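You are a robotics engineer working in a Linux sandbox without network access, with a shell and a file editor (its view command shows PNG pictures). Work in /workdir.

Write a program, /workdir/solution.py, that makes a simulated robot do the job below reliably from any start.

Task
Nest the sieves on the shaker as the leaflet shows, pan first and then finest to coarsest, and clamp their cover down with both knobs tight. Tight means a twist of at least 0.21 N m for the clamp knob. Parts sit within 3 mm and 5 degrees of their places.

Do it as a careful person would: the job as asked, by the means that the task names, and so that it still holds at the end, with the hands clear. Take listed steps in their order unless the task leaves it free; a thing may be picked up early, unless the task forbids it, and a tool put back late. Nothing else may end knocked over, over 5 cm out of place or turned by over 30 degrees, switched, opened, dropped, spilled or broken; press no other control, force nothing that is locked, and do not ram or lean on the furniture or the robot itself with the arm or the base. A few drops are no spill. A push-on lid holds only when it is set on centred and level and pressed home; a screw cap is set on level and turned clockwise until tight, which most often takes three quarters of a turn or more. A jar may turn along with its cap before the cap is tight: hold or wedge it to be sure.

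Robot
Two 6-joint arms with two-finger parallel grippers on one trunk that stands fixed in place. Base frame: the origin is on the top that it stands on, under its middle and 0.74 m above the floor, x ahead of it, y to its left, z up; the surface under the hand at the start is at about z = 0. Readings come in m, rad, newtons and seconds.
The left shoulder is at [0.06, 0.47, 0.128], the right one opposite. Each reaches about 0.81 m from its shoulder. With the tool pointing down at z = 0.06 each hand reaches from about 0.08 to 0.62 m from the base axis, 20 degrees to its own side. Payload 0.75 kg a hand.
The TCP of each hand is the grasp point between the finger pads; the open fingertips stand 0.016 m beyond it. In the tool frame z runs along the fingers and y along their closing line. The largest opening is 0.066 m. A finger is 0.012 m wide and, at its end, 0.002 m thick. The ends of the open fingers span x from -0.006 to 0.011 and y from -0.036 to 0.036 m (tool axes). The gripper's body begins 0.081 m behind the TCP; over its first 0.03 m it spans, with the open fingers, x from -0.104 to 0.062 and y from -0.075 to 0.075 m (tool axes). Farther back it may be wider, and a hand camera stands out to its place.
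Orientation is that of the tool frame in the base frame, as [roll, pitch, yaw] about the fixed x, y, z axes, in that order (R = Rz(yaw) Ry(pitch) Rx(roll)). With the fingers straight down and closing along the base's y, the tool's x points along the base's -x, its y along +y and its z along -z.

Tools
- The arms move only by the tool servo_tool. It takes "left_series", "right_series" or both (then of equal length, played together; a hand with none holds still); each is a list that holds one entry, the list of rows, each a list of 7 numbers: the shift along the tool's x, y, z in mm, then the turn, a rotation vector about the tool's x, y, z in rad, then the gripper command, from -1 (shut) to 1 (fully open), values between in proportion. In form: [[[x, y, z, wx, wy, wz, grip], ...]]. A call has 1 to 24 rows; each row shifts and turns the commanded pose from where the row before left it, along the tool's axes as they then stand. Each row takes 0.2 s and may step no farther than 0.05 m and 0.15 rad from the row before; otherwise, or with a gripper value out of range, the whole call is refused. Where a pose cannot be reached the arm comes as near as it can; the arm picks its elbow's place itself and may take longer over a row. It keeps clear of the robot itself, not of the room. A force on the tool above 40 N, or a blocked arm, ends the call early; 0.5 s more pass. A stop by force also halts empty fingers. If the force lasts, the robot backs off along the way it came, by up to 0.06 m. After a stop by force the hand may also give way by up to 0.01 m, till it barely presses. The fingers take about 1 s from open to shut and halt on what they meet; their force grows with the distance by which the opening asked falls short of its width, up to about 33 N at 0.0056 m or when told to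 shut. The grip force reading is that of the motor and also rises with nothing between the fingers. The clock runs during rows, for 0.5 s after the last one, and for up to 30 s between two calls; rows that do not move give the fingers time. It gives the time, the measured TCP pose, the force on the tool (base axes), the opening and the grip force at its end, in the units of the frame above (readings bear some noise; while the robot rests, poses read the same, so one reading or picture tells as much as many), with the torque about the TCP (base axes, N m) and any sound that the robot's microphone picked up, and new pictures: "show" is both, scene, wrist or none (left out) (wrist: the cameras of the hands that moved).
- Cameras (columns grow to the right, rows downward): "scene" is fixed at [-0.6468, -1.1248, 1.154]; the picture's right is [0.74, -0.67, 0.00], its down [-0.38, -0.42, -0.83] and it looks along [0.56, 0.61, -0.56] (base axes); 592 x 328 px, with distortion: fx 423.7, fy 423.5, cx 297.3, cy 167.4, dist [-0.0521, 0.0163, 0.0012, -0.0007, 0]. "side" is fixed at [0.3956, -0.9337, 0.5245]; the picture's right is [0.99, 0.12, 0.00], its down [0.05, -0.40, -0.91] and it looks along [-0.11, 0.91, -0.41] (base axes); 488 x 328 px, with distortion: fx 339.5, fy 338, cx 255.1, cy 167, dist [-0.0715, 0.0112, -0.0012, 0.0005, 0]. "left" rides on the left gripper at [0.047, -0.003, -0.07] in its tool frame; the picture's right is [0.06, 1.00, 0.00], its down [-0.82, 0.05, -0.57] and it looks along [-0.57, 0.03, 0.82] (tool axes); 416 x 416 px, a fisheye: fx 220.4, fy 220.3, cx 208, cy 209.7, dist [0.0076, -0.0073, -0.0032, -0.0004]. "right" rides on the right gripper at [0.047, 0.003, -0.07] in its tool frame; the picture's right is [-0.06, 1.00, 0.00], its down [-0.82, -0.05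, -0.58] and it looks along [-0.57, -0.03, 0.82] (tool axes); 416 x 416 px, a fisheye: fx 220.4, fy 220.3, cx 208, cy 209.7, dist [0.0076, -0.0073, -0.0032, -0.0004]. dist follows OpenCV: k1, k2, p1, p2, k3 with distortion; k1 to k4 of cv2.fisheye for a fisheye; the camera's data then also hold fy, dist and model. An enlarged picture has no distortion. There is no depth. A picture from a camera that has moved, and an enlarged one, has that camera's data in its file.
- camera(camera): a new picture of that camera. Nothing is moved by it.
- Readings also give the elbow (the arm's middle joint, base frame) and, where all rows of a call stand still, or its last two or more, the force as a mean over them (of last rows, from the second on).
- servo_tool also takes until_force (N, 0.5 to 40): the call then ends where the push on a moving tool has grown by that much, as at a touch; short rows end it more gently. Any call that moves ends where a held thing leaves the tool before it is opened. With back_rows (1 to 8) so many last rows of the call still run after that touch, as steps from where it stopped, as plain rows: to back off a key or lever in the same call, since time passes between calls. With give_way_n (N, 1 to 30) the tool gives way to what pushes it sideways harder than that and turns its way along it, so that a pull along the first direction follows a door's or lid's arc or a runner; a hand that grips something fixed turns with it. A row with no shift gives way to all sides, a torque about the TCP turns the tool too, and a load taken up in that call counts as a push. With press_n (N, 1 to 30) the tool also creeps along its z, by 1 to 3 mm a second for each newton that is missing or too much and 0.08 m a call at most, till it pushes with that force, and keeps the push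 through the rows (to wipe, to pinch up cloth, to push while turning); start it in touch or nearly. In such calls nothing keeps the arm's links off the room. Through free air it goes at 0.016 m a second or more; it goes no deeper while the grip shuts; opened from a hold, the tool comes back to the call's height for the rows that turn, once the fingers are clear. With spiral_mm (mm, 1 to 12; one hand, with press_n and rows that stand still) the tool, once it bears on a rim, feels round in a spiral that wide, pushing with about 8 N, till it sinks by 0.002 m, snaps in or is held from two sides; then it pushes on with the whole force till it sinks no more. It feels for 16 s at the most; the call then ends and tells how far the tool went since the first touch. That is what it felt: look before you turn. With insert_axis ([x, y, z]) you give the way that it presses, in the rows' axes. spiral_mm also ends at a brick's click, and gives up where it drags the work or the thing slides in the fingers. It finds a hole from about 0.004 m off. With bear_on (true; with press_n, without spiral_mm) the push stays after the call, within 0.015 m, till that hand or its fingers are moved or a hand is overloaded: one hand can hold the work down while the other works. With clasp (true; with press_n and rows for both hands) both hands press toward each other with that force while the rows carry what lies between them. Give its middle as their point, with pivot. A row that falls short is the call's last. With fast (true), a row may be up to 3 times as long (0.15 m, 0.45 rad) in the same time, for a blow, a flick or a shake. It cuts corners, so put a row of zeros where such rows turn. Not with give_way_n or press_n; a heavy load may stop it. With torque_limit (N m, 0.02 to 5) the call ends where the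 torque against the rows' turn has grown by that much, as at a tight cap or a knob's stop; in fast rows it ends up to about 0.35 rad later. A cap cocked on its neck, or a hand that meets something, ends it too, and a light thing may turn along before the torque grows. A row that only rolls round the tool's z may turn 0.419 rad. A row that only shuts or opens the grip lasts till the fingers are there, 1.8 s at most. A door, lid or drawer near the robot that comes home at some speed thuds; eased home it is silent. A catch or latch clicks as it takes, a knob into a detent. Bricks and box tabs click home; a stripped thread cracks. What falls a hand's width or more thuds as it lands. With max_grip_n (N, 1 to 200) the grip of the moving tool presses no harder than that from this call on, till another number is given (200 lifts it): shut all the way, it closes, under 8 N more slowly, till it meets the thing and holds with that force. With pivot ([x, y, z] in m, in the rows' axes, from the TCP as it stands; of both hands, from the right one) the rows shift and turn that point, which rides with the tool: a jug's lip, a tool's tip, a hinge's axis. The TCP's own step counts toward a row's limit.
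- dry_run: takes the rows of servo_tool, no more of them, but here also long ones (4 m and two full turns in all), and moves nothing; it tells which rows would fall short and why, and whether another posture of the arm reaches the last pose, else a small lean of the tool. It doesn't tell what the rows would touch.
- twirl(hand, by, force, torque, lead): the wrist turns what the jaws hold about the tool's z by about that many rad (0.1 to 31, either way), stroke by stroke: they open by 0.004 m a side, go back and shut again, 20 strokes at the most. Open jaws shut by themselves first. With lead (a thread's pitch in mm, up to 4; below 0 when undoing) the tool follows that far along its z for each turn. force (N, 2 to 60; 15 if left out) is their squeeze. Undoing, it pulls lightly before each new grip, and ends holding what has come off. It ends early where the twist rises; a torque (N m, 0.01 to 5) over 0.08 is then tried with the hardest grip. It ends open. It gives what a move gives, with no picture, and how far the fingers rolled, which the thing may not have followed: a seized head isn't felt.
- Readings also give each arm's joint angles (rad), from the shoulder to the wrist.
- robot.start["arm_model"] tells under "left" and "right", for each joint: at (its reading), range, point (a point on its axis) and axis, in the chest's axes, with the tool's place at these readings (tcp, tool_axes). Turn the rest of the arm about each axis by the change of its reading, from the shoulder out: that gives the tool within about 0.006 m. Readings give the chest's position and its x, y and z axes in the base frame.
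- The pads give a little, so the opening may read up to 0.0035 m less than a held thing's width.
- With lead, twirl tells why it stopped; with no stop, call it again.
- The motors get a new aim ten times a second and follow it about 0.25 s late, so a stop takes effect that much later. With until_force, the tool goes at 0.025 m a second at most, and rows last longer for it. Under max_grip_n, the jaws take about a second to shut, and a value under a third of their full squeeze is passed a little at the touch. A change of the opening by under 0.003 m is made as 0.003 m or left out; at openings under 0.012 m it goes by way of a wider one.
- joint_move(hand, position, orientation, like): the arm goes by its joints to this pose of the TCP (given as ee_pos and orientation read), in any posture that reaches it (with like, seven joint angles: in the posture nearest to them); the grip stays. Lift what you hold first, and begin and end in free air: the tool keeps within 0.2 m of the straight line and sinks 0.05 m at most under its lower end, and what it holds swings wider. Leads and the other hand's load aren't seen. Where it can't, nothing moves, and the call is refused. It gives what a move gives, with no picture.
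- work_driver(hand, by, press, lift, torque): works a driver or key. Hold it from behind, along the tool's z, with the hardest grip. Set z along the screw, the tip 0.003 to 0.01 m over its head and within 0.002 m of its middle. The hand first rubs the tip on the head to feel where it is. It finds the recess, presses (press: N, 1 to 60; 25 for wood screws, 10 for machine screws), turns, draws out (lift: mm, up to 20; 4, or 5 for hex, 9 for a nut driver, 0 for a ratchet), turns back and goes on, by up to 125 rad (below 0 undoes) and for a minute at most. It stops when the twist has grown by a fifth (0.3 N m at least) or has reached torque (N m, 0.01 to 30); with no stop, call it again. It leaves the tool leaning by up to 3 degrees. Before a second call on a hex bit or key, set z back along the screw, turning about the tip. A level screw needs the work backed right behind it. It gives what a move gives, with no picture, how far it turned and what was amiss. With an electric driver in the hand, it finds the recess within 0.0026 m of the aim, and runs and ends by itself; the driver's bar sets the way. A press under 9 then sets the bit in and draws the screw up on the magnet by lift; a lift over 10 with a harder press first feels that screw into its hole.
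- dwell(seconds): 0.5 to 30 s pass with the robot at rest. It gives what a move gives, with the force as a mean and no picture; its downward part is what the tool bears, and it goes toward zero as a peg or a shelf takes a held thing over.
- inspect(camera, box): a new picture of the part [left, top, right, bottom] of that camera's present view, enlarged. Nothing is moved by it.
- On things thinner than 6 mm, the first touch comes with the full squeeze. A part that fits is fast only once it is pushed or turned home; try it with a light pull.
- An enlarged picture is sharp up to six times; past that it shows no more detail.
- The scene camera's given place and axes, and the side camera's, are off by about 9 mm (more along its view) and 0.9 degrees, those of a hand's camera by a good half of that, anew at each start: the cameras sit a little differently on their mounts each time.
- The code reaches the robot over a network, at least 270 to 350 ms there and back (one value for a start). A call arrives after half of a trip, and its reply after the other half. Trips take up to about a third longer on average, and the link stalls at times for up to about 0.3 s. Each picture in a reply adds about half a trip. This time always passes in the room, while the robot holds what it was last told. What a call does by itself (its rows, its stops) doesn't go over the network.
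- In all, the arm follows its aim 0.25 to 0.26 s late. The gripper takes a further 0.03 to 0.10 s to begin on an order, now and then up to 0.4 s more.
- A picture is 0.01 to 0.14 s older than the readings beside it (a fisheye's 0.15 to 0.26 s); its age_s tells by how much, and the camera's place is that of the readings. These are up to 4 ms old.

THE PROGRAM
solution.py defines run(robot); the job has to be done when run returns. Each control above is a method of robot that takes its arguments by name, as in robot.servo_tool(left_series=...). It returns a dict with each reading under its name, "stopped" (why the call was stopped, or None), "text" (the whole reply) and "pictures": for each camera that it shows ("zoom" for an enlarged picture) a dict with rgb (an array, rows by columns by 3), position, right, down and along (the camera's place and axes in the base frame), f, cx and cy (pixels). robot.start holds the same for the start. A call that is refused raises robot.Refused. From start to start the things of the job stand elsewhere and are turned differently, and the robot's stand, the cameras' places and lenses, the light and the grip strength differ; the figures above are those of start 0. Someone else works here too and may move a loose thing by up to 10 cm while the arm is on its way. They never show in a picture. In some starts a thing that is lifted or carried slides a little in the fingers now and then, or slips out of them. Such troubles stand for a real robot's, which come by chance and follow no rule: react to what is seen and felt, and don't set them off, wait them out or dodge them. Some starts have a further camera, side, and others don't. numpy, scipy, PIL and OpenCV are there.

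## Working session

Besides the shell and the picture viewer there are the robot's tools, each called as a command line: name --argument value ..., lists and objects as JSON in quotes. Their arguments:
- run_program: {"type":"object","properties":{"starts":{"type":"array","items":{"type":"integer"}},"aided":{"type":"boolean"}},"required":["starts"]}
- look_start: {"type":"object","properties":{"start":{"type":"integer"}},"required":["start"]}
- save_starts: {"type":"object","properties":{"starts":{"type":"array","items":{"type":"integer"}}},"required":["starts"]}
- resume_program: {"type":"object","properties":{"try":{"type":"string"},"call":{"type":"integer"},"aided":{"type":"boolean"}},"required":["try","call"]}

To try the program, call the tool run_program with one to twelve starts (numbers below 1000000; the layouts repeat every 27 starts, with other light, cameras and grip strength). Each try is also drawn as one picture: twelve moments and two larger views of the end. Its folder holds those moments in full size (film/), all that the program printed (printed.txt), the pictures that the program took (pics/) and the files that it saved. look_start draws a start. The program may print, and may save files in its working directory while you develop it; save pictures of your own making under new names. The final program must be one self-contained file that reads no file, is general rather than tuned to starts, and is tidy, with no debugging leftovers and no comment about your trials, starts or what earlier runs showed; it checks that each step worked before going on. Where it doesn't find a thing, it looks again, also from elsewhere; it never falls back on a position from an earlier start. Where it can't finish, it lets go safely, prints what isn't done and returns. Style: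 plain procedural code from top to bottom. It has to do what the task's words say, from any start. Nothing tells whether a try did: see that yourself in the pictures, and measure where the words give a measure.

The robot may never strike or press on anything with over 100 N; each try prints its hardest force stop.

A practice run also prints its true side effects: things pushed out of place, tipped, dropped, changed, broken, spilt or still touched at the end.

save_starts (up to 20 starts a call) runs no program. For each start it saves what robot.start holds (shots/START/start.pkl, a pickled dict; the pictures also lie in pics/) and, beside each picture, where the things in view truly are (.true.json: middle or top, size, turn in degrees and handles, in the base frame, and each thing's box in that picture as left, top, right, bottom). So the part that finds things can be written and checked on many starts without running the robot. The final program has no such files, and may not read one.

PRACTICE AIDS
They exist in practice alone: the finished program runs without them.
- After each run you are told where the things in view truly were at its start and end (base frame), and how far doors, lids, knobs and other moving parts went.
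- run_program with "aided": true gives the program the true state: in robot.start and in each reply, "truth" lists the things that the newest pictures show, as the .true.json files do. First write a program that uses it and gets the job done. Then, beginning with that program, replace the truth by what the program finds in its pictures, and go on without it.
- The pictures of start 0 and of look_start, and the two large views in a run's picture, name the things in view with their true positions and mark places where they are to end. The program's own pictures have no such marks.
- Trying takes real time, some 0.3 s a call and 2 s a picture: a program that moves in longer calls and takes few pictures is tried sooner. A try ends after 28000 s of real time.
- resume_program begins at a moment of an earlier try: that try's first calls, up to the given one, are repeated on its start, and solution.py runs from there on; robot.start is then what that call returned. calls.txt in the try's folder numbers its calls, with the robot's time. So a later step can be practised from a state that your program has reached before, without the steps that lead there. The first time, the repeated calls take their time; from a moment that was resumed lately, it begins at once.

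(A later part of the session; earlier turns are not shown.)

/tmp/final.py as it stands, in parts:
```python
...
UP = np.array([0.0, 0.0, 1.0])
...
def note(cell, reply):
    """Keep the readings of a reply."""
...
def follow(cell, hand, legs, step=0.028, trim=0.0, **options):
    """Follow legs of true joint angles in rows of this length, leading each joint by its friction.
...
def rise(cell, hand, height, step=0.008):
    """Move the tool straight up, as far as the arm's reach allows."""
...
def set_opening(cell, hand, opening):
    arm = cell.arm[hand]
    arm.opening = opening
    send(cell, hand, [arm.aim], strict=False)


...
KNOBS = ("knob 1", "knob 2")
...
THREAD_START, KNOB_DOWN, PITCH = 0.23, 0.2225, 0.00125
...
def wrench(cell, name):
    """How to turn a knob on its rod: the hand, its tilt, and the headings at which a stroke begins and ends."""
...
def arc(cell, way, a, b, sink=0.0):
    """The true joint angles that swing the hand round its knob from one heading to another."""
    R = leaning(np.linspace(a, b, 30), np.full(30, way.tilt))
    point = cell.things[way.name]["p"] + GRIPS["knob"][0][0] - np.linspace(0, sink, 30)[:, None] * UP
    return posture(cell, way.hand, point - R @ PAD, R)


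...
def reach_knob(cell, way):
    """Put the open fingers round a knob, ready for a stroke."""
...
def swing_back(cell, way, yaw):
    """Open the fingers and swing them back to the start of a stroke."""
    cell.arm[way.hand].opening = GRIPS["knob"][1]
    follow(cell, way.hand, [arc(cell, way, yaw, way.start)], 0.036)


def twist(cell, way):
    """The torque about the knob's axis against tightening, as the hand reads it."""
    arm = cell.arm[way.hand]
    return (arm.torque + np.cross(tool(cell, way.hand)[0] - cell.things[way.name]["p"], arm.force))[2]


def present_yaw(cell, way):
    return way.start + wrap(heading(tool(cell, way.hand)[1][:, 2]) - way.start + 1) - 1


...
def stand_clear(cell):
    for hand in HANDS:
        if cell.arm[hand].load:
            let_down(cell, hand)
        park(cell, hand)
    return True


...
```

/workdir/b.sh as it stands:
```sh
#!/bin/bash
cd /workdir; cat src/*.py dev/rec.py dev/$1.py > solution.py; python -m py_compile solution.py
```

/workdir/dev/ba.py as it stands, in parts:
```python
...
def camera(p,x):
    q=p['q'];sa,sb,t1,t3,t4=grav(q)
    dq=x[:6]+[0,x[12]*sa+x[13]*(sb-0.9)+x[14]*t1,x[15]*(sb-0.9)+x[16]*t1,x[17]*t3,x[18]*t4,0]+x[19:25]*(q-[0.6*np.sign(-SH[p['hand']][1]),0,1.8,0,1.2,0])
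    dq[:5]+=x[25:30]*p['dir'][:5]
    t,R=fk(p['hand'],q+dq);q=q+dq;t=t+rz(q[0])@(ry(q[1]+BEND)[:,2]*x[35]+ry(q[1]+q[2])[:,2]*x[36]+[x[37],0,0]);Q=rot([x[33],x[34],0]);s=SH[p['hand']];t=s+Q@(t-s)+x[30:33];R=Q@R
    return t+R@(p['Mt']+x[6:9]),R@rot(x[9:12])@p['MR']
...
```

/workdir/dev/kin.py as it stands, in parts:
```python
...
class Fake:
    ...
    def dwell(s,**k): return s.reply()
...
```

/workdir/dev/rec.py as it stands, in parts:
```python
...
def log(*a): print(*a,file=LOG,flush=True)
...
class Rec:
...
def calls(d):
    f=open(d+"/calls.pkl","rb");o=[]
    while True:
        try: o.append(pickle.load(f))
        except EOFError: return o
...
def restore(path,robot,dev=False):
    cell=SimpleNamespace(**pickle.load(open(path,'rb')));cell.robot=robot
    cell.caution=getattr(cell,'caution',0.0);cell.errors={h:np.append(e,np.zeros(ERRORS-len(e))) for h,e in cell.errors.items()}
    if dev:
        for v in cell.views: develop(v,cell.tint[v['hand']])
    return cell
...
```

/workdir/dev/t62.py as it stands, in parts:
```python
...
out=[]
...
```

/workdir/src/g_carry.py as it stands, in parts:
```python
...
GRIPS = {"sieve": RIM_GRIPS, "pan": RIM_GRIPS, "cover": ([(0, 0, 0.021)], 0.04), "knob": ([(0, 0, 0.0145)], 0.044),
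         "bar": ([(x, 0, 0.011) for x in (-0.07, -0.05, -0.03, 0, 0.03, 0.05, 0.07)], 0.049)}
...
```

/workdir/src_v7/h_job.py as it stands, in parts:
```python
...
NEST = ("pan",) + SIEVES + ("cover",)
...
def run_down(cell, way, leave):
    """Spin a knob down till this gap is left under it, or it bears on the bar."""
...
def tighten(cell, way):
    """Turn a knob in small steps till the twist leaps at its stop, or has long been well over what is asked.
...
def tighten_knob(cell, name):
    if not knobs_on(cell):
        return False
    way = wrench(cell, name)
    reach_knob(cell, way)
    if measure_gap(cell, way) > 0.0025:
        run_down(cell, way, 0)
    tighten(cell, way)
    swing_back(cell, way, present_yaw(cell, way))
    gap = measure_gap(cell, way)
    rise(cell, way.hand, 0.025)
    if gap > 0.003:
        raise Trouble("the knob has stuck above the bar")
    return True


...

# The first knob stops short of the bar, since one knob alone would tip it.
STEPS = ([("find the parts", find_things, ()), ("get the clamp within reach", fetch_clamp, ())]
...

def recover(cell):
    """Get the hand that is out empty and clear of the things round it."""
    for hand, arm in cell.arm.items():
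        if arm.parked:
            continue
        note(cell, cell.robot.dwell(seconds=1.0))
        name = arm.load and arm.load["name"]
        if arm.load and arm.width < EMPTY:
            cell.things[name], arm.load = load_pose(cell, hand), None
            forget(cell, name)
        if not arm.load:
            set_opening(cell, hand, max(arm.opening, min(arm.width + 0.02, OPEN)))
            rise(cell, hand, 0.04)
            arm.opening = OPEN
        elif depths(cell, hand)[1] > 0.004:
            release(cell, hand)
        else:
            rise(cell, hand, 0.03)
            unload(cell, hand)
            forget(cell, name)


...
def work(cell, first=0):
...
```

```bash
cd /workdir; python - <<'E'
p='src/h_job.py';s=open(p).read()
old=s[s.index('# The first knob stops short'):s.index('def recover')]
new='''# The knobs come down by turns, since a bar that one of them tips makes the nest creep aside.
STEPS = ([("find the parts", find_things, ()), ("get the clamp within reach", fetch_clamp, ())]
         + [(f"nest the {name}", put, (name, seat_in_nest)) for name in NEST]
         + [("lay the bar", put, ("bar", seat_bar))] + [(f"put on {name}", put, (name, seat_knob)) for name in KNOBS]
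         + [(f"run down {name}", run_knob, (name, gap)) for name, gap in zip(KNOBS, (0.0009, 0.0004))]
         + [(f"tighten {name}", tighten_knob, (name,)) for name in KNOBS]
         + [(f"try {KNOBS[0]} again", tighten_knob, (KNOBS[0],))])


'''
s=s.replace(old,new)
s=s.replace('''    if measure_gap(cell, way) > 0.0025:
        run_down(cell, way, 0)
    tighten(cell, way)''','''    run_down(cell, way, 0.0003)
    tighten(cell, way)''')
open(p,'w').write(s)
E
cat > dev/x7.py <<'E'
import glob,re
def stack(cell):
    t=cell.robot.last.get('truth') or [];k=[x for x in t if 'knob' in x['name']]
    return ' '.join('%s(%+d,%+d,%d,t%d%s)'%(x['name'].split()[-1][0],round((x['centre'][0]-cell.mid[0])*1e3),round((x['centre'][1]-cell.mid[1])*1e3),round(x['centre'][2]*1e3),x['tilt'],',y%d'%x['yaw'] if 'clamp' in x['name'] else '') for x in t if 'leaf' not in x['name'])
_measure_gap=measure_gap
def measure_gap(cell,way):
    g=_measure_gap(cell,way);cell.robot.camera(camera='scene');log('@ gap',way.name,'%.2f'%(g*1e3),stack(cell));return g
def run(robot):
    S=os.getcwd().split('_start')[-1];d='../043_start'+S
    robot=Rec(robot);cell=restore(d+'/cell_11.pkl',robot);note(cell,robot.dwell(seconds=0.5));cell.n0=0
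    cell.mid=np.mean([x['centre'] for x in robot.camera(camera='scene')['truth'] if 'knob' in x['name']],0)
    work(cell,12)
E
./b.sh x7; for s in 53 57 67 49 68; do grep "SAVED 11" runs/043_start$s/log.txt; done
```

```text
SAVED 11 call 449 clock None
SAVED 11 call 426 clock None
SAVED 11 call 444 clock None
SAVED 11 call 403 clock None
SAVED 11 call 462 clock None
```

resume_program --try "043_start53" --call 449 --aided true

```text
start 53: the program ran to its end; ended at 1480 s after 262 calls; force stops 0; side effects: none; picture: runs/049_start53/film.png
truly, at the start (base frame, m): catch pan middle [0.519, -0.227, 0.015], turned 50.0 degrees; nesting sieve middle [0.26, 0.435, 0.015], turned 117.0 degrees; nesting sieve middle [0.369, -0.227, 0.015], turned -90.0 degrees; nesting sieve middle [0.454, 0.289, 0.015], turned 150.0 degrees; nesting sieve middle [0.18, -0.26, 0.015], turned -67.0 degrees; nesting sieve middle [0.272, 0.159, 0.015], turned -89.0 degrees; nest cover middle [0.445, 0.449, 0.015], turned -107.0 degrees; clamp bar middle [0.209, -0.005, 0.006], turned -62.0 degrees; clamp knob middle [0.167, -0.142, 0.011], turned -50.0 degrees; clamp knob middle [0.6, 0.017, 0.011], turned -126.0 degrees; leaflet middle [0.665, 0.4, 0.133], turned -88.0 degrees
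truly, at the end (base frame, m): catch pan middle [0.435, 0.04, 0.082], turned 98.0 degrees; nesting sieve middle [0.435, 0.04, 0.104], turned 16.0 degrees; nesting sieve middle [0.434, 0.04, 0.126], turned -43.0 degrees; nesting sieve middle [0.434, 0.04, 0.148], turned 112.0 degrees; nesting sieve middle [0.434, 0.04, 0.17], turned 166.0 degrees; nesting sieve middle [0.434, 0.04, 0.192], turned -69.0 degrees; nest cover middle [0.433, 0.041, 0.216], turned -170.0 degrees; clamp bar middle [0.434, 0.041, 0.217], turned -90.0 degrees; clamp knob middle [0.435, -0.04, 0.233], turned -140.0 degrees; clamp knob middle [0.435, 0.12, 0.233], turned 85.0 degrees; leaflet middle [0.665, 0.4, 0.133], turned -88.0 degrees
The nest is clamped and both knobs are tight.
```

```bash
cd /workdir; grep -E "^@|tight|loose|False" runs/049_start53/log.txt | sed -E 's/, 0\.02[0-9]*\)//g; s/\(([0-9-]+\.)/\1/g; s/\[\(.p bar.*//;s/\[\(. bar.*//' | cut -c1-260
```

```text
@ gap knob 1 7.28 p(+0,+0,82,t0) s(+0,+0,104,t0) s(-1,+0,126,t0) s(-1,+0,148,t0) s(+0,+0,170,t0) s(-1,+0,192,t0) c(-1,+1,217,t0) b(+1,+1,217,t0,y-90) k(+0,-80,241,t0,y-110) k(+0,+80,241,t0,y-150)
@ gap knob 1 4.37 p(+0,+0,82,t0) s(+0,+0,104,t0) s(-1,+0,126,t0) s(-1,+0,148,t0) s(+0,+0,170,t0) s(-1,+0,192,t0) c(-1,+1,217,t0) b(+1,+1,217,t0,y-90) k(+0,-80,238,t0,y162) k(+0,+80,241,t0,y-150)
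@ gap knob 1 1.37 p(+0,+0,82,t0) s(+0,+0,104,t0) s(-1,+0,126,t0) s(-1,+0,148,t0) s(+0,+0,170,t0) s(-1,+0,192,t0) c(-1,+1,217,t0) b(+1,+1,217,t0,y-90) k(+0,-80,235,t0,y71) k(+0,+80,241,t0,y-150)
@ gap knob 1 0.72 p(+0,+0,82,t0) s(+0,+0,104,t0) s(-1,+0,126,t0) s(-1,+0,148,t0) s(+0,+0,170,t0) s(-1,+0,192,t0) c(-1,+1,217,t0) b(+1,+1,217,t0,y-90) k(+0,-80,235,t0,y-108) k(+0,+80,241,t0,y-150)
@ gap knob 2 8.12 p(+0,+0,82,t0) s(+0,+0,104,t0) s(-1,+0,126,t0) s(-1,+0,148,t0) s(+0,+0,170,t0) s(-1,+0,192,t0) c(-1,+1,217,t0) b(+1,+1,217,t0,y-90) k(+0,-80,235,t0,y-108) k(+0,+80,241,t0,y-150)
@ gap knob 2 5.33 p(+0,+0,82,t0) s(+0,+0,104,t0) s(-1,+0,126,t0) s(-1,+0,148,t0) s(+0,+0,170,t0) s(-1,+0,192,t0) c(-1,+1,217,t0) b(+1,+1,217,t0,y-90) k(+0,-80,235,t0,y-108) k(+0,+80,238,t0,y123)
@ gap knob 2 2.63 p(+0,+0,82,t0) s(+0,+0,104,t0) s(-1,+0,126,t0) s(-1,+0,148,t0) s(+0,+0,170,t0) s(-1,+0,192,t0) c(-1,+1,217,t0) b(+1,+1,217,t0,y-90) k(+0,-80,235,t0,y-108) k(+0,+80,235,t0,y31)
@ gap knob 2 0.07 p(+0,+0,82,t0) s(+0,+0,104,t0) s(-1,+0,126,t0) s(-1,+0,148,t0) s(-1,+0,170,t0) s(-1,+0,192,t0) c(-1,+1,217,t0) b(+0,+1,217,t1,y-89) k(+0,-80,235,t0,y-108) k(+0,+80,233,t0,y92)
@ gap knob 1 0.91 p(+0,+0,82,t0) s(+0,+0,104,t0) s(-1,+0,126,t0) s(-1,+0,148,t0) s(-1,+0,170,t0) s(-1,+0,192,t0) c(-1,+1,217,t0) b(+0,+1,217,t1,y-89) k(+0,-80,235,t0,y-108) k(+0,+80,233,t0,y91)
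@ gap knob 1 0.04 p(+0,+0,82,t0) s(+0,+0,104,t0) s(-1,+0,126,t0) s(-1,+1,148,t0) s(-1,+0,170,t0) s(-1,+1,192,t0) c(-2,+1,216,t0) b(+0,+1,217,t0,y-90) k(+0,-80,234,t0,y72) k(+0,+80,233,t0,y91)
   loose idle 0.14 [0.07, 0.06, 0.06, 0.05, 0.07, 0.04, 0.03, 0.03, 0.06, 0.1, 0.09, 0.1] 
   loose idle 0.14 [0.12, 0.14, 0.16, 0.06, 0.08, 0.08, 0.12, 0.12, 0.14, 0.16, 0.23, 0.21] 
   tight idle 0.14 [0.22, 0.22, 0.23, 0.23, 0.69] 
@ gap knob 1 -0.73 p(+0,+0,82,t0) s(+0,+0,104,t0) s(-1,+0,126,t0) s(-1,+0,148,t0) s(-1,+0,170,t0) s(-1,+0,192,t0) c(-2,+1,216,t0) b(-1,+1,217,t0,y-90) k(+0,-80,233,t0,y-140) k(+0,+80,233,t0,y91)
@ gap knob 2 0.35 p(+0,+0,82,t0) s(+0,+0,104,t0) s(-1,+0,126,t0) s(-1,+0,148,t0) s(-1,+0,170,t0) s(-1,+0,192,t0) c(-2,+1,216,t0) b(-1,+1,217,t0,y-90) k(+0,-80,233,t0,y-140) k(+0,+80,233,t0,y91)
   tight idle 0.13 [0.46] 
@ gap knob 2 0.30 p(+0,+0,82,t0) s(+0,+0,104,t0) s(-1,+0,126,t0) s(-1,+0,148,t0) s(-1,+0,170,t0) s(-1,+0,192,t0) c(-2,+1,216,t0) b(-1,+1,217,t0,y-90) k(+0,-80,233,t0,y-140) k(+0,+80,233,t0,y85)
@ gap knob 1 -0.55 p(+0,+0,82,t0) s(+0,+0,104,t0) s(-1,+0,126,t0) s(-1,+0,148,t0) s(-1,+0,170,t0) s(-1,+0,192,t0) c(-2,+1,216,t0) b(-1,+1,217,t0,y-90) k(+0,-80,233,t0,y-140) k(+0,+80,233,t0,y85)
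   tight idle 0.14 [0.4, 0.17, 0.15, 0.08, 0.68] 
@ gap knob 1 -0.75 p(+0,+0,82,t0) s(+0,+0,104,t0) s(-1,+0,126,t0) s(-1,+0,148,t0) s(-1,+0,170,t0) s(-1,+0,192,t0) c(-2,+1,216,t0) b(-1,+1,217,t0,y-90) k(+0,-80,233,t0,y-140) k(+0,+80,233,t0,y85)
```

```bash
cd /workdir; for d in runs/043_start* runs/038_start*; do echo "$(basename $d) $(grep -E '   tight' $d/log.txt | sed -E 's/, 0\.02[0-9]*\)//g; s/\(//g; s/ \[\]//; s/   tight idle [0-9.]+//' | python -c "
import sys
print(' | '.join(str(len(v))+':'+' '.join('%.2f'%x for x in v[-4:]) for v in map(eval,sys.stdin)))")"; done; cd dev; cat > t77.py <<'E'
exec(open('/workdir/dev/env.py').read())
C=calls(sys.argv[1])
for i in range(int(sys.argv[2]),int(sys.argv[3])):
    n,k,r=C[i];h='left' if 'left_series' in k else 'right'
    if n=='servo_tool': print(i,h,len(k[h+'_series'][0]),np.round(r[h+'_ee_pos'],4),np.round(r[h+'_force'],1),np.round(r[h+'_wrist_torque'],2),r[h+'_gripper_width'],r[h+'_grasp_force'],np.round(r[h+'_joint angles'],3),[t['yaw'] for t in r['truth'] if 'knob' in t['name']])
E
grep -n -E "SAVED|wrench" ../runs/049_start53/log.txt | cut -c1-100
```

```text
043_start49 10:0.20 0.17 0.11 0.58 | 12:0.15 0.17 0.17 0.56 | 3:0.22 0.37 0.63
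043_start50 17:0.26 0.26 0.14 0.58 | 1:0.75 | 1:0.51
043_start53 3:0.15 0.42 0.54 | 3:0.22 0.26 0.67 | 2:0.22 0.47
043_start54 3:0.37 0.42 0.74 | 4:0.14 0.21 0.32 0.49 | 1:0.62
043_start56 10:0.30 0.31 0.32 0.80 | 3:0.32 0.29 0.53 | 4:0.29 0.12 0.16 0.76
043_start57 15:0.39 0.39 0.43 0.55 | 1:0.48 | 2:0.28 0.44
043_start58 9:0.19 0.21 0.19 0.68 | 5:0.15 0.22 0.21 0.45 | 3:0.21 0.24 0.67
043_start66 12:0.11 0.14 0.17 0.56 | 11:0.18 0.20 0.19 0.73 | 1:0.63
043_start67 10:0.12 0.17 0.10 0.61 | 18:0.26 0.28 0.27 0.52 | 4:0.28 0.19 0.11 0.56
043_start68 14:0.11 0.16 0.12 0.66 | 12:0.20 0.21 0.25 0.75 | 2:0.07 0.67
043_start69 15:0.27 0.29 0.32 0.50 | 3:0.39 0.43 0.55 | 2:0.02 0.47
043_start78 
038_start29 18:0.14 0.07 0.05 0.52 | 12:0.04 -0.01 0.30 0.46 | 18:0.14 0.01 0.04 0.44
038_start30 
038_start31 1:0.47 | 6:0.26 0.19 0.24 0.48 | 1:0.68
038_start35 6:0.20 0.19 0.22 0.56 | 2:0.32 0.83 | 1:0.57
038_start36 7:0.18 0.17 0.20 0.76 | 10:0.16 0.17 0.18 0.64 | 1:0.91
038_start40 8:0.44 0.49 0.27 0.44 | 1:0.47 | 5:-0.10 0.41 0.40 0.52
038_start42 5:0.27 0.09 0.10 0.70 | 2:0.35 0.62 | 5:0.21 0.15 0.19 0.70
038_start44 12:0.30 0.34 0.37 0.70 | 11:0.22 0.26 0.29 0.64 | 2:0.13 0.50
038_start45 5:0.41 0.41 0.39 0.76 | 1:0.51 | 4:0.39 0.29 0.08 0.45
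038_start46 9:0.15 0.19 0.18 0.65 | 1:0.44 | 3:0.24 0.24 0.64
038_start47 11:0.33 0.32 0.32 0.72 | 1:0.53 | 1:0.43
038_start48 15:0.22 0.22 0.18 0.62 | 9:0.18 0.19 0.19 0.50 | 3:0.24 0.40 0.68
1:wrench knob 1 (np.float64(0.15498883272251332), 'right') [40. 95.  5.] call 2
34:SAVED 12 call 65 clock 1035.2
35:wrench knob 2 (np.float64(0.21976808259968075), 'left') [  35.   25. -110.] call 65
65:SAVED 13 call 122 clock 1255.7
66:wrench knob 1 (np.float64(0.15498883272251332), 'right') [40. 95.  5.] call 122
81:SAVED 14 call 190 clock 1366.5
82:wrench knob 2 (np.float64(0.21976808259968075), 'left') [  35.   25. -110.] call 190
90:SAVED 15 call 225 clock 1419.8
91:wrench knob 1 (np.float64(0.15498883272251332), 'right') [40. 95.  5.] call 225
99:SAVED 16 call 258 clock 1469.5
```

```bash
cd /workdir/dev; python t77.py ../runs/049_start53 200 258 | cut -c1-200
```

```text
200 left 2 [0.4354 0.1088 0.2477] [  6.2 -12.1   2.6] [ 0.02 -0.04  0.11] 0.0437 0.1 [ 0.977  0.349  0.     1.164 -0.593  1.36   1.178] [-140.0, 91.0]
201 left 2 [0.4344 0.1091 0.2488] [  5.9 -11.9   3.9] [ 0.06 -0.02  0.11] 0.0437 0.2 [ 0.963  0.298  0.     1.237 -0.559  1.267  1.061] [-140.0, 91.0]
202 left 2 [0.4341 0.1093 0.2483] [  7.1 -11.    3.1] [ 0.05 -0.03  0.15] 0.0437 0.0 [ 0.944  0.253  0.     1.306 -0.522  1.175  0.935] [-140.0, 91.0]
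203 left 2 [0.4349 0.1099 0.2476] [  7.2 -10.2   2.7] [0.09 0.   0.12] 0.0437 0.1 [ 0.916  0.218  0.     1.354 -0.454  1.096  0.78 ] [-140.0, 91.0]
204 left 2 [0.4363 0.1104 0.2479] [  7.4 -10.3   3.1] [0.08 0.   0.16] 0.0437 0.1 [ 0.883  0.187  0.     1.396 -0.375  1.023  0.613] [-140.0, 91.0]
205 left 2 [0.4364 0.1122 0.2472] [ 7.2 -9.7  2.6] [0.07 0.04 0.1 ] 0.0437 0.0 [ 0.848  0.162  0.     1.431 -0.284  0.963  0.433] [-140.0, 91.0]
206 left 2 [0.436  0.1124 0.2458] [ 5.8 -9.1  2.5] [0.08 0.08 0.09] 0.0437 0.0 [ 0.815  0.148  0.     1.454 -0.176  0.927  0.236] [-140.0, 91.0]
207 left 2 [0.4355 0.113  0.2453] [ 6.8 -7.5  2.8] [0.09 0.01 0.09] 0.0437 0.0 [ 0.778  0.14   0.     1.464 -0.058  0.909  0.024] [-140.0, 91.0]
208 left 2 [0.4371 0.1143 0.2465] [-8.6  5.2 -3.4] [-0.05 -0.05  0.09] 0.0437 0.0 [ 0.738  0.145  0.     1.449  0.059  0.929 -0.188] [-140.0, 91.0]
209 left 2 [0.4375 0.1152 0.2454] [-8.4  5.2 -3.9] [ 0.02 -0.04  0.08] 0.0437 0.0 [ 0.698  0.159  0.     1.431  0.176  0.962 -0.391] [-140.0, 91.0]
210 left 2 [0.4383 0.1161 0.2452] [-8.5  5.5 -4.4] [-0.01 -0.03  0.1 ] 0.0437 0.1 [ 0.661  0.18   0.     1.401  0.278  1.016 -0.581] [-140.0, 91.0]
211 left 2 [0.4394 0.1151 0.2442] [-7.9  5.6 -3.9] [ 0.02 -0.09  0.11] 0.0437 0.1 [ 0.634  0.213  0.     1.356  0.356  1.082 -0.75 ] [-140.0, 91.0]
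212 left 2 [0.4395 0.1166 0.2424] [-9.6  5.3 -4.4] [ 0.03 -0.03  0.1 ] 0.0437 0.1 [ 0.606  0.246  0.     1.312  0.419  1.157 -0.899] [-140.0, 91.0]
213 left 2 [0.4392 0.1159 0.2426] [-9.7  5.2 -3.9] [ 0.03 -0.05  0.13] 0.0437 0.1 [ 0.585  0.288  0.     1.248  0.469  1.246 -1.033] [-140.0, 91.0]
214 left 2 [0.4394 0.1162 0.2425] [-9.9  6.4 -3.8] [ 0.04 -0.04  0.1 ] 0.0437 0.0 [ 0.567  0.339  0.     1.169  0.506  1.347 -1.154] [-140.0, 91.0]
215 left 2 [0.4398 0.116  0.2418] [-10.5   5.5  -3.7] [ 0.05 -0.06  0.14] 0.0437 0.2 [ 0.555  0.391  0.     1.089  0.534  1.442 -1.262] [-140.0, 91.0]
216 left 2 [0.4407 0.116  0.2411] [-12.2   5.8  -4.6] [ 0.09 -0.02  0.12] 0.0437 0.0 [ 0.546  0.457  0.     0.984  0.553  1.55  -1.358] [-140.0, 91.0]
217 left 19 [0.4371 0.1094 0.2501] [-6.4 12.3 -4.5] [-0.03  0.1  -0.13] 0.0437 0.0 [ 0.993  0.478  0.     0.953 -0.641  1.583  1.367] [-140.0, 91.0]
218 left 3 [0.4346 0.1147 0.2504] [-0.7 -5.3  5.1] [0.4  0.12 0.6 ] 0.0268 33.1 [ 0.984  0.405  0.     1.066 -0.618  1.492  1.283] [-140.0, 85.0]
219 left 2 [0.4371 0.1105 0.2511] [ 5.9 -8.3  2.5] [0.02 0.   0.12] 0.0437 0.1 [ 0.984  0.403  0.     1.068 -0.616  1.464  1.272] [-140.0, 85.0]
220 left 2 [0.4372 0.1086 0.2511] [-8.3 12.4 -5.3] [-0.05  0.09 -0.12] 0.0437 0.1 [ 0.995  0.48   0.     0.948 -0.639  1.585  1.36 ] [-140.0, 85.0]
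225 left 4 [0.4441 0.1042 0.2733] [-8.  13.2 -7.4] [-0.15  0.03  0.03] 0.0437 0.0 [ 0.986  0.545  0.     0.759 -0.641  1.679  1.288] [-140.0, 85.0]
226 left 15 [0.3421 0.4705 0.2979] [ 5.5 -2.1  4.9] [0.02 0.07 0.12] 0.0437 0.1 [ 0.037 -0.37   0.     1.726 -0.054  1.574  0.019] [-140.0, 85.0]
227 right 19 [ 0.4333 -0.0405  0.2787] [-10.3  -7.5  -4.8] [-0.17  0.12 -0.06] 0.0659 0.0 [ 0.661  0.457  0.     0.929  0.602  1.321 -0.99 ] [-140.0, 85.0]
228 right 5 [ 0.4347 -0.0424  0.2519] [12.3  9.   3.8] [-0.14  0.09 -0.05] 0.0659 0.0 [ 0.653  0.436  0.     1.056  0.632  1.236 -1.056] [-140.0, 85.0]
233 right 2 [ 0.4349 -0.0411  0.2539] [-9.7 -7.9 -4.8] [ 0.1  -0.05  0.08] 0.0441 0.0 [ 0.658  0.443  0.     1.031  0.616  1.25  -1.047] [-140.0, 85.0]
234 right 2 [ 0.434  -0.0407  0.2531] [10.9  8.8  4. ] [0.03 0.03 0.18] 0.0441 0.1 [ 0.682  0.389  0.     1.124  0.567  1.138 -0.929] [-140.0, 85.0]
235 right 2 [ 0.4322 -0.0408  0.2532] [11.5  8.3  2.5] [-0.02  0.01  0.11] 0.0441 0.0 [ 0.71   0.337  0.     1.203  0.501  1.035 -0.791] [-140.0, 85.0]
236 right 2 [ 0.4315 -0.0402  0.2524] [8.9 7.4 1.4] [-0.04  0.03  0.11] 0.0441 0.1 [ 0.742  0.302  0.     1.258  0.415  0.946 -0.628] [-140.0, 85.0]
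237 right 2 [ 0.431  -0.0396  0.2523] [9.8 8.1 2.8] [-0.05  0.04  0.13] 0.0441 0.0 [ 0.777  0.278  0.     1.295  0.309  0.881 -0.442] [-140.0, 85.0]
238 right 2 [ 0.4294 -0.0384  0.2515] [9.4 8.9 3.4] [-0.07  0.08  0.13] 0.0441 0.0 [ 0.819  0.262  0.     1.321  0.173  0.834 -0.225] [-140.0, 85.0]
239 right 2 [ 0.4285 -0.0377  0.2503] [7.6 6.8 1.3] [-0.13  0.09  0.07] 0.0441 0.0 [ 0.857  0.258  0.     1.325  0.03   0.826 -0.002] [-140.0, 85.0]
240 right 2 [ 0.4287 -0.037   0.2535] [-4.3 -7.5 -2.1] [-0.14  0.05  0.05] 0.0441 0.0 [ 0.895  0.264  0.     1.311 -0.112  0.841  0.22 ] [-140.0, 85.0]
241 right 2 [ 0.4265 -0.0359  0.2528] [-5.7 -9.8 -4.9] [ 0.07 -0.05  0.11] 0.0441 0.0 [ 0.934  0.276  0.     1.29  -0.236  0.88   0.428] [-140.0, 85.0]
242 right 2 [ 0.4259 -0.0355  0.2514] [-4.9 -9.6 -4.2] [ 0.07 -0.04  0.13] 0.0441 0.1 [ 0.97   0.298  0.     1.258 -0.356  0.939  0.632] [-140.0, 85.0]
243 right 2 [ 0.4248 -0.0352  0.2506] [ -6.1 -10.3  -2.9] [ 0.02 -0.01  0.12] 0.0441 0.0 [ 1.002  0.333  0.     1.204 -0.44   1.025  0.791] [-140.0, 85.0]
244 right 2 [ 0.4237 -0.0342  0.2505] [ -5.8 -11.2  -4.6] [ 0.06 -0.01  0.11] 0.0441 0.1 [ 1.031  0.375  0.     1.14  -0.511  1.121  0.939] [-140.0, 85.0]
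245 right 2 [ 0.4244 -0.0329  0.2499] [ -6.7 -11.8  -3.7] [0.03 0.04 0.18] 0.0441 0.0 [ 1.054  0.44   0.     1.037 -0.562  1.239  1.049] [-140.0, 85.0]
246 right 13 [ 0.4344 -0.0396  0.2557] [-11.   -7.8  -4.5] [-0.04 -0.02 -0.1 ] 0.0441 0.2 [ 0.661  0.449  0.     1.018  0.613  1.255 -1.033] [-140.0, 85.0]
247 right 3 [ 0.4334 -0.0383  0.2573] [11.5  9.1  5.2] [-0.01  0.15  0.54] 0.0289 33.3 [ 0.684  0.389  0.     1.114  0.576  1.138 -0.941] [-140.0, 85.0]
248 right 2 [ 0.4329 -0.0389  0.2573] [12.6  9.6  4.6] [0.01 0.07 0.3 ] 0.0289 33.4 [ 0.712  0.339  0.     1.192  0.501  1.033 -0.789] [-140.0, 85.0]
249 right 2 [ 0.432  -0.0406  0.2574] [9.4 6.3 3.9] [-0.03  0.09  0.27] 0.0281 33.1 [ 0.74   0.298  0.     1.253  0.417  0.949 -0.627] [-140.0, 85.0]
250 right 2 [ 0.4316 -0.0398  0.2571] [10.5  8.   3.8] [-0.06  0.25  0.21] 0.0272 33.0 [ 0.775  0.274  0.     1.288  0.312  0.883 -0.44 ] [-140.0, 85.0]
251 right 2 [ 0.4307 -0.0391  0.2566] [12.1 10.1  1.9] [0.03 0.06 0.81] 0.027 32.7 [ 0.813  0.257  0.     1.318  0.18   0.829 -0.248] [-140.0, 85.0]
252 right 2 [ 0.4284 -0.0386  0.2553] [8.3 8.3 1.9] [ 0.05 -0.15  0.06] 0.0441 0.1 [ 0.817  0.255  0.     1.321  0.182  0.836 -0.237] [-140.0, 85.0]
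253 right 6 [ 0.4338 -0.0405  0.2546] [-10.8  -7.9  -3.7] [-0.07 -0.06 -0.11] 0.0441 0.1 [ 0.661  0.442  0.     1.035  0.614  1.246 -1.037] [-140.0, 85.0]
```

```bash
cd /workdir; tail -2 runs/049_start53/calls.txt | cut -c1-100; for s in 043_start50 043_start57 038_start40 038_start45 038_start46 038_start47 038_start31; do echo $s; grep -E -B2 '   tight idle [0-9.]+ \[\([0-9.]+, [0-9.]+\)\] ' runs/$s/log.txt | grep -E "loose|tight" | sed -E 's/, 0\.02[0-9]*\)//g; s/\(//g' | cut -c1-160; done
cat > dev/x8.py <<'E'
def run(robot):
    robot=Rec(robot);cell=restore('../049_start53/cell_15.pkl',robot);note(cell,robot.dwell(seconds=0.5));cell.n0=0
    for name in (KNOBS[1],KNOBS[0],KNOBS[1]):
        way=wrench(cell,name);reach_knob(cell,way);measure_gap(cell,way);robot.camera(camera='scene');arm=cell.arm[way.hand]
        yaws=np.arange(way.start,way.end-0.01,-np.radians(7.5));stops=0
        for _ in range(5):
            swing_back(cell,way,present_yaw(cell,way));arm.opening=0;out=[]
            for a,b in zip(yaws,yaws[1:]):
                follow(cell,way.hand,[arc(cell,way,a,b)],0.02);t=twist(cell,way)-0.13
                out.append('%.2f/%.1f/%s'%(t,arm.width*1e3,'/'.join('%d'%x['yaw'] for x in robot.last['truth'] if 'knob' in x['name'])))
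                if t>0.6: stops+=1;break
            log('@',name,*out);set_opening(cell,way.hand,GRIPS['knob'][1])
            if stops>1: break
        swing_back(cell,way,present_yaw(cell,way));rise(cell,way.hand,0.025)
    stand_clear(cell)
E
./b.sh x8
```

```text
710 1475.0 s servo_tool
711 1480.0 s servo_tool
043_start50
   loose idle 0.15 [0.2, 0.12, 0.12, 0.08, 0.05, 0.08, 0.09, 0.12, 0.17, 0.17, 0.25, 0.22] []
   loose idle 0.15 [0.21, 0.2, 0.17, 0.11, 0.13, 0.13, 0.15, 0.16, 0.21, 0.21, 0.27, 0.27] []
   tight idle 0.15 [0.75] []
   tight idle 0.17 [0.51] []
043_start57
   loose idle 0.19 [0.3, 0.23, 0.21, 0.2, 0.12, 0.07, 0.12, 0.15, 0.22, 0.24, 0.28, 0.3] []
   loose idle 0.19 [0.34, 0.32, 0.28, 0.17, 0.23, 0.15, 0.19, 0.3, 0.33, 0.37, 0.38, 0.39] []
   tight idle 0.19 [0.48] []
038_start40
   loose idle 0.12 [0.21, 0.23, 0.23, 0.24, 0.22, 0.27, 0.23, 0.2, 0.2, 0.21, 0.18, 0.26, 0.26, 0.28, 0.31, 0.31, 0.3, 0.34] []
   loose idle 0.12 [0.3, 0.35, 0.38, 0.33, 0.35, 0.34, 0.33, 0.3, 0.33, 0.28, 0.36, 0.35, 0.45, 0.4, 0.42, 0.45, 0.48, 0.51] []
   tight idle 0.12 [0.47] []
038_start45
   tight idle 0.16 [0.51] []
038_start46
   loose idle 0.14 [0.3, 0.31, 0.32, 0.28, 0.25, 0.18, 0.25, 0.31, 0.29, 0.29, 0.32, 0.35] []
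   loose idle 0.14 [0.41, 0.39, 0.4, 0.39, 0.39, 0.39, 0.36, 0.4, 0.42, 0.44, 0.48, 0.47] []
   tight idle 0.14 [0.44] []
038_start47
   loose idle 0.13 [0.35, 0.25, 0.24, 0.25, 0.23, 0.23, 0.24, 0.28, 0.33, 0.33, 0.29, 0.35] []
   loose idle 0.13 [0.37, 0.37, 0.39, 0.38, 0.33, 0.3, 0.34, 0.39, 0.43, 0.48, 0.48, 0.53] []
   tight idle 0.13 [0.53] []
   tight idle 0.17 [0.43] []
038_start31
   loose idle 0.13 [0.04, 0.01, 0.03, 0.02, 0.08, 0.04, 0.05, 0.02, -0.04, 0.03, 0.0, 0.01, 0.02, 0.07, 0.12, 0.14, 0.18, 0.24] []
   loose idle 0.13 [0.19, 0.19, 0.19, 0.22, 0.25, 0.23, 0.24, 0.25, 0.21, 0.26, 0.27, 0.23, 0.33, 0.34, 0.35, 0.41, 0.41, 0.42] []
   tight idle 0.13 [0.47] []
   tight idle 0.12 [0.68] []
```

resume_program --try "049_start53" --call 674 --aided true

```text
start 53: the program ran to its end; ended at 1547 s after 80 calls; force stops 0; side effects: none; picture: runs/050_start53/film.png
truly, at the start (base frame, m): catch pan middle [0.519, -0.227, 0.015], turned 50.0 degrees; nesting sieve middle [0.26, 0.435, 0.015], turned 117.0 degrees; nesting sieve middle [0.369, -0.227, 0.015], turned -90.0 degrees; nesting sieve middle [0.454, 0.289, 0.015], turned 150.0 degrees; nesting sieve middle [0.18, -0.26, 0.015], turned -67.0 degrees; nesting sieve middle [0.272, 0.159, 0.015], turned -89.0 degrees; nest cover middle [0.445, 0.449, 0.015], turned -107.0 degrees; clamp bar middle [0.209, -0.005, 0.006], turned -62.0 degrees; clamp knob middle [0.167, -0.142, 0.011], turned -50.0 degrees; clamp knob middle [0.6, 0.017, 0.011], turned -126.0 degrees; leaflet middle [0.665, 0.4, 0.133], turned -88.0 degrees
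truly, at the end (base frame, m): catch pan middle [0.435, 0.04, 0.082], turned 98.0 degrees; nesting sieve middle [0.435, 0.04, 0.104], turned 16.0 degrees; nesting sieve middle [0.434, 0.04, 0.126], turned -43.0 degrees; nesting sieve middle [0.434, 0.041, 0.148], turned 112.0 degrees; nesting sieve middle [0.434, 0.04, 0.17], turned 167.0 degrees; nesting sieve middle [0.434, 0.04, 0.192], turned -68.0 degrees; nest cover middle [0.433, 0.041, 0.216], turned -170.0 degrees; clamp bar middle [0.434, 0.041, 0.216], turned -90.0 degrees; clamp knob middle [0.435, -0.04, 0.233], turned -140.0 degrees; clamp knob middle [0.435, 0.12, 0.233], turned -17.0 degrees; leaflet middle [0.665, 0.4, 0.133], turned -88.0 degrees
```

```bash
cd /workdir; grep -E "^@|gap|SOUND" runs/050_start53/log.txt | sed 's#/-140/#/#g'
```

```text
   gap 0.24 [  1.1  80.2 222.7] 0.7
@ knob 2 0.54/27.0/85 0.50/26.8/78 0.48/26.8/71 0.50/26.8/64 0.53/26.8/57 0.47/26.8/50 0.47/27.0/42 0.47/27.0/35 0.40/27.0/28 0.42/27.2/21 0.51/27.2/14 0.54/27.2/7 0.40/27.7/3 0.32/28.5/3 0.21/28.5/3 -0.08/27.6/3 0.09/26.8/3 0.15/26.6/3
@ knob 2 0.64/26.8/-1
@ knob 2 0.58/26.8/-2 0.56/27.0/-8 0.65/27.0/-14
   gap -0.46 [ -0.1 -79.  222. ] 0.8
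@ knob 1 0.39/28.9/-14 0.25/28.9/-14 0.16/28.1/-14 0.09/27.0/-14 0.71/27.2/-14
@ knob 1 0.46/28.9/-14 0.29/28.9/-14 0.15/28.1/-14 0.17/27.0/-14 0.68/27.2/-14
   gap 0.08 [  1.   80.2 222.6] 0.68
@ knob 2 0.20/28.1/-14 0.29/27.0/-14 0.65/26.8/-16
@ knob 2 0.29/28.3/-16 0.12/27.4/-16 0.64/26.8/-17
```

```bash
cd /workdir; cat > dev/x8.py <<'E'
ORDER=(0,1)
def brief(robot):
    t=robot.last['truth'];return ' '.join('%s%d/%d/%d'%(x['name'].split()[-1][0],round(x['centre'][2]*1e3),x['yaw'],x['tilt']) for x in t if 'clamp' in x['name'] or 'cover' in x['name'])
def drive(cell,name,first=True):
    robot=cell.robot
    way=wrench(cell,name);reach_knob(cell,way)
    if first: run_down(cell,way,0.002)
    measure_gap(cell,way);robot.camera(camera='scene');arm=cell.arm[way.hand]
    yaws=np.arange(way.start,way.end-0.01,-np.radians(15));stops=0
    for _ in range(24):
        swing_back(cell,way,present_yaw(cell,way));arm.opening=0;out=[];b0=brief(robot)
        for a,b in zip(yaws,yaws[1:]):
            follow(cell,way.hand,[arc(cell,way,a,b)],0.02);t=twist(cell,way)-0.13
            out.append('%.2f'%t)
            if t>0.6: break
        log('@',name,*out,brief(robot));stops+=brief(robot)==b0 or t>0.6
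        set_opening(cell,way.hand,GRIPS['knob'][1]);cell.things[name]['p']=cell.things[name]['p']-UP*PITCH*(way.start-way.end)/6.28*(stops==0)
        if stops>1: break
    swing_back(cell,way,present_yaw(cell,way));measure_gap(cell,way);rise(cell,way.hand,0.025)
def run(robot):
    robot=Rec(robot);cell=restore('../043_start53/cell_11.pkl',robot);note(cell,robot.dwell(seconds=0.5));cell.n0=0
    for k in ORDER: drive(cell,KNOBS[k])
    drive(cell,KNOBS[ORDER[0]],False)
    stand_clear(cell)
E
./b.sh x8
```

```text
(no output)
```

resume_program --try "043_start53" --call 449 --aided true

```text
start 53: the program crashed; ended at 1293 s after 207 calls; force stops 0; side effects: none; picture: runs/051_start53/film.png
truly, at the start (base frame, m): catch pan middle [0.519, -0.227, 0.015], turned 50.0 degrees; nesting sieve middle [0.26, 0.435, 0.015], turned 117.0 degrees; nesting sieve middle [0.369, -0.227, 0.015], turned -90.0 degrees; nesting sieve middle [0.454, 0.289, 0.015], turned 150.0 degrees; nesting sieve middle [0.18, -0.26, 0.015], turned -67.0 degrees; nesting sieve middle [0.272, 0.159, 0.015], turned -89.0 degrees; nest cover middle [0.445, 0.449, 0.015], turned -107.0 degrees; clamp bar middle [0.209, -0.005, 0.006], turned -62.0 degrees; clamp knob middle [0.167, -0.142, 0.011], turned -50.0 degrees; clamp knob middle [0.6, 0.017, 0.011], turned -126.0 degrees; leaflet middle [0.665, 0.4, 0.133], turned -88.0 degrees
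truly, at the end (base frame, m): catch pan middle [0.435, 0.04, 0.082], turned 98.0 degrees; nesting sieve middle [0.435, 0.04, 0.104], turned 16.0 degrees; nesting sieve middle [0.434, 0.04, 0.126], turned -43.0 degrees; nesting sieve middle [0.434, 0.041, 0.148], turned 112.0 degrees; nesting sieve middle [0.435, 0.041, 0.17], turned 166.0 degrees; nesting sieve middle [0.434, 0.041, 0.192], turned -69.0 degrees; nest cover middle [0.434, 0.041, 0.217], turned -170.0 degrees; clamp bar middle [0.436, 0.04, 0.222], turned -90.0 degrees; clamp knob middle [0.435, -0.04, 0.23], turned 117.0 degrees; clamp knob middle [0.435, 0.118, 0.248], turned -150.0 degrees; leaflet middle [0.665, 0.4, 0.133], turned -88.0 degrees
Traceback (most recent call last):
  File "solution.py", line 1967, in run
    for k in ORDER: drive(cell,KNOBS[k])
                    ~~~~~^^^^^^^^^^^^^^^
  File "solution.py", line 1958, in drive
    follow(cell,way.hand,[arc(cell,way,a,b)],0.02);t=twist(cell,way)-0.13
    ~~~~~~^^^^^^^^^^^^^^^^^^^^^^^^^^^^^^^^^^^^^^^^
  File "solution.py", line 867, in follow
    return send(cell, hand, aims, **options)
  File "solution.py", line 827, in send
    raise Trouble(f"the {hand} arm fell short: {reply['stopped'] or remarks[0]}")
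<run_path>.Trouble: the right arm fell short: stopped in row 4 (right hand): the held thing left the tool; the commanded pose is now the measured one
```

```bash
cd /workdir; grep -E "^@|gap|SOUND" runs/051_start53/log.txt | cut -c1-200
```

```text
   gap 7.09 [ -0.  -79.1 229.6] 0.82
   gap 3.95 [ -0.4 -79.1 226.4] 0.81
   gap 2.13 [ -0.4 -79.3 224.6] 0.82
   gap 2.15 [ -0.4 -79.3 224.7] 0.82
@ knob 1 0.04 0.00 -0.05 -0.00 0.06 0.08 c217/-170/0 b217/-90/0 k236/-109/0 k241/-150/0
@ knob 1 -0.00 0.00 0.00 0.02 0.04 0.00 c217/-170/0 b217/-90/0 k236/161/0 k241/-150/0
@ knob 1 0.07 0.06 -0.02 -0.02 0.01 0.05 c217/-170/0 b217/-90/0 k235/72/0 k241/-150/0
@ knob 1 0.08 0.01 -0.03 0.02 0.04 0.02 c217/-170/0 b217/-90/0 k235/-17/0 k241/-150/0
@ knob 1 0.04 0.00 -0.04 0.02 0.01 0.06 c217/-170/0 b217/-90/0 k235/-108/0 k241/-150/0
@ knob 1 0.02 0.03 0.02 0.02 0.04 0.05 c217/-170/0 b217/-90/0 k234/163/0 k241/-150/0
@ knob 1 0.09 0.04 -0.01 -0.00 0.03 0.07 c217/-170/0 b217/-90/0 k234/73/0 k241/-150/0
@ knob 1 0.04 -0.00 -0.04 0.03 0.05 0.10 c217/-170/0 b217/-90/0 k234/-17/0 k241/-150/0
@ knob 1 0.01 0.03 -0.03 0.04 0.01 0.05 c217/-170/0 b217/-90/0 k233/-107/0 k241/-150/0
@ knob 1 0.08 0.04 0.01 0.01 0.07 0.11 c217/-170/0 b218/-90/1 k233/163/0 k241/-150/0
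@ knob 1 0.11 0.06 0.02 0.04 0.04 0.08 c217/-170/0 b218/-90/2 k233/72/0 k241/-150/0
@ knob 1 0.02 0.03 -0.03 0.01 0.07 0.07 c217/-170/0 b219/-90/3 k232/-17/0 k241/-150/0
@ knob 1 0.10 0.03 0.00 -0.01 0.08 0.12 c217/-170/0 b220/-90/3 k232/-107/0 k241/-150/0
@ knob 1 0.06 0.03 0.00 0.06 0.04 0.10 c217/-170/0 b220/-90/4 k232/163/0 k243/-150/4
@ knob 1 0.04 -0.01 0.01 0.04 0.06 0.11 c217/-170/0 b221/-90/5 k231/73/0 k244/-150/5
@ knob 1 0.03 0.03 0.03 0.02 0.02 0.13 c217/-170/0 b222/-90/6 k231/-17/0 k246/-150/6
@ knob 1 0.07 0.05 0.05 0.05 0.13 0.16 c217/-170/0 b222/-90/6 k231/-107/0 k247/-150/6
@ knob 1 0.14 0.14 0.07 0.16 0.19 0.25 c216/-170/0 b222/-90/6 k231/163/0 k248/-150/6
@ knob 1 0.26 0.23 0.13 0.49 0.25 0.35 c216/-170/0 b222/-90/7 k230/117/0 k248/-150/7
@ knob 1 0.60 c216/-170/0 b222/-90/7 k230/117/0 k248/-150/7
```

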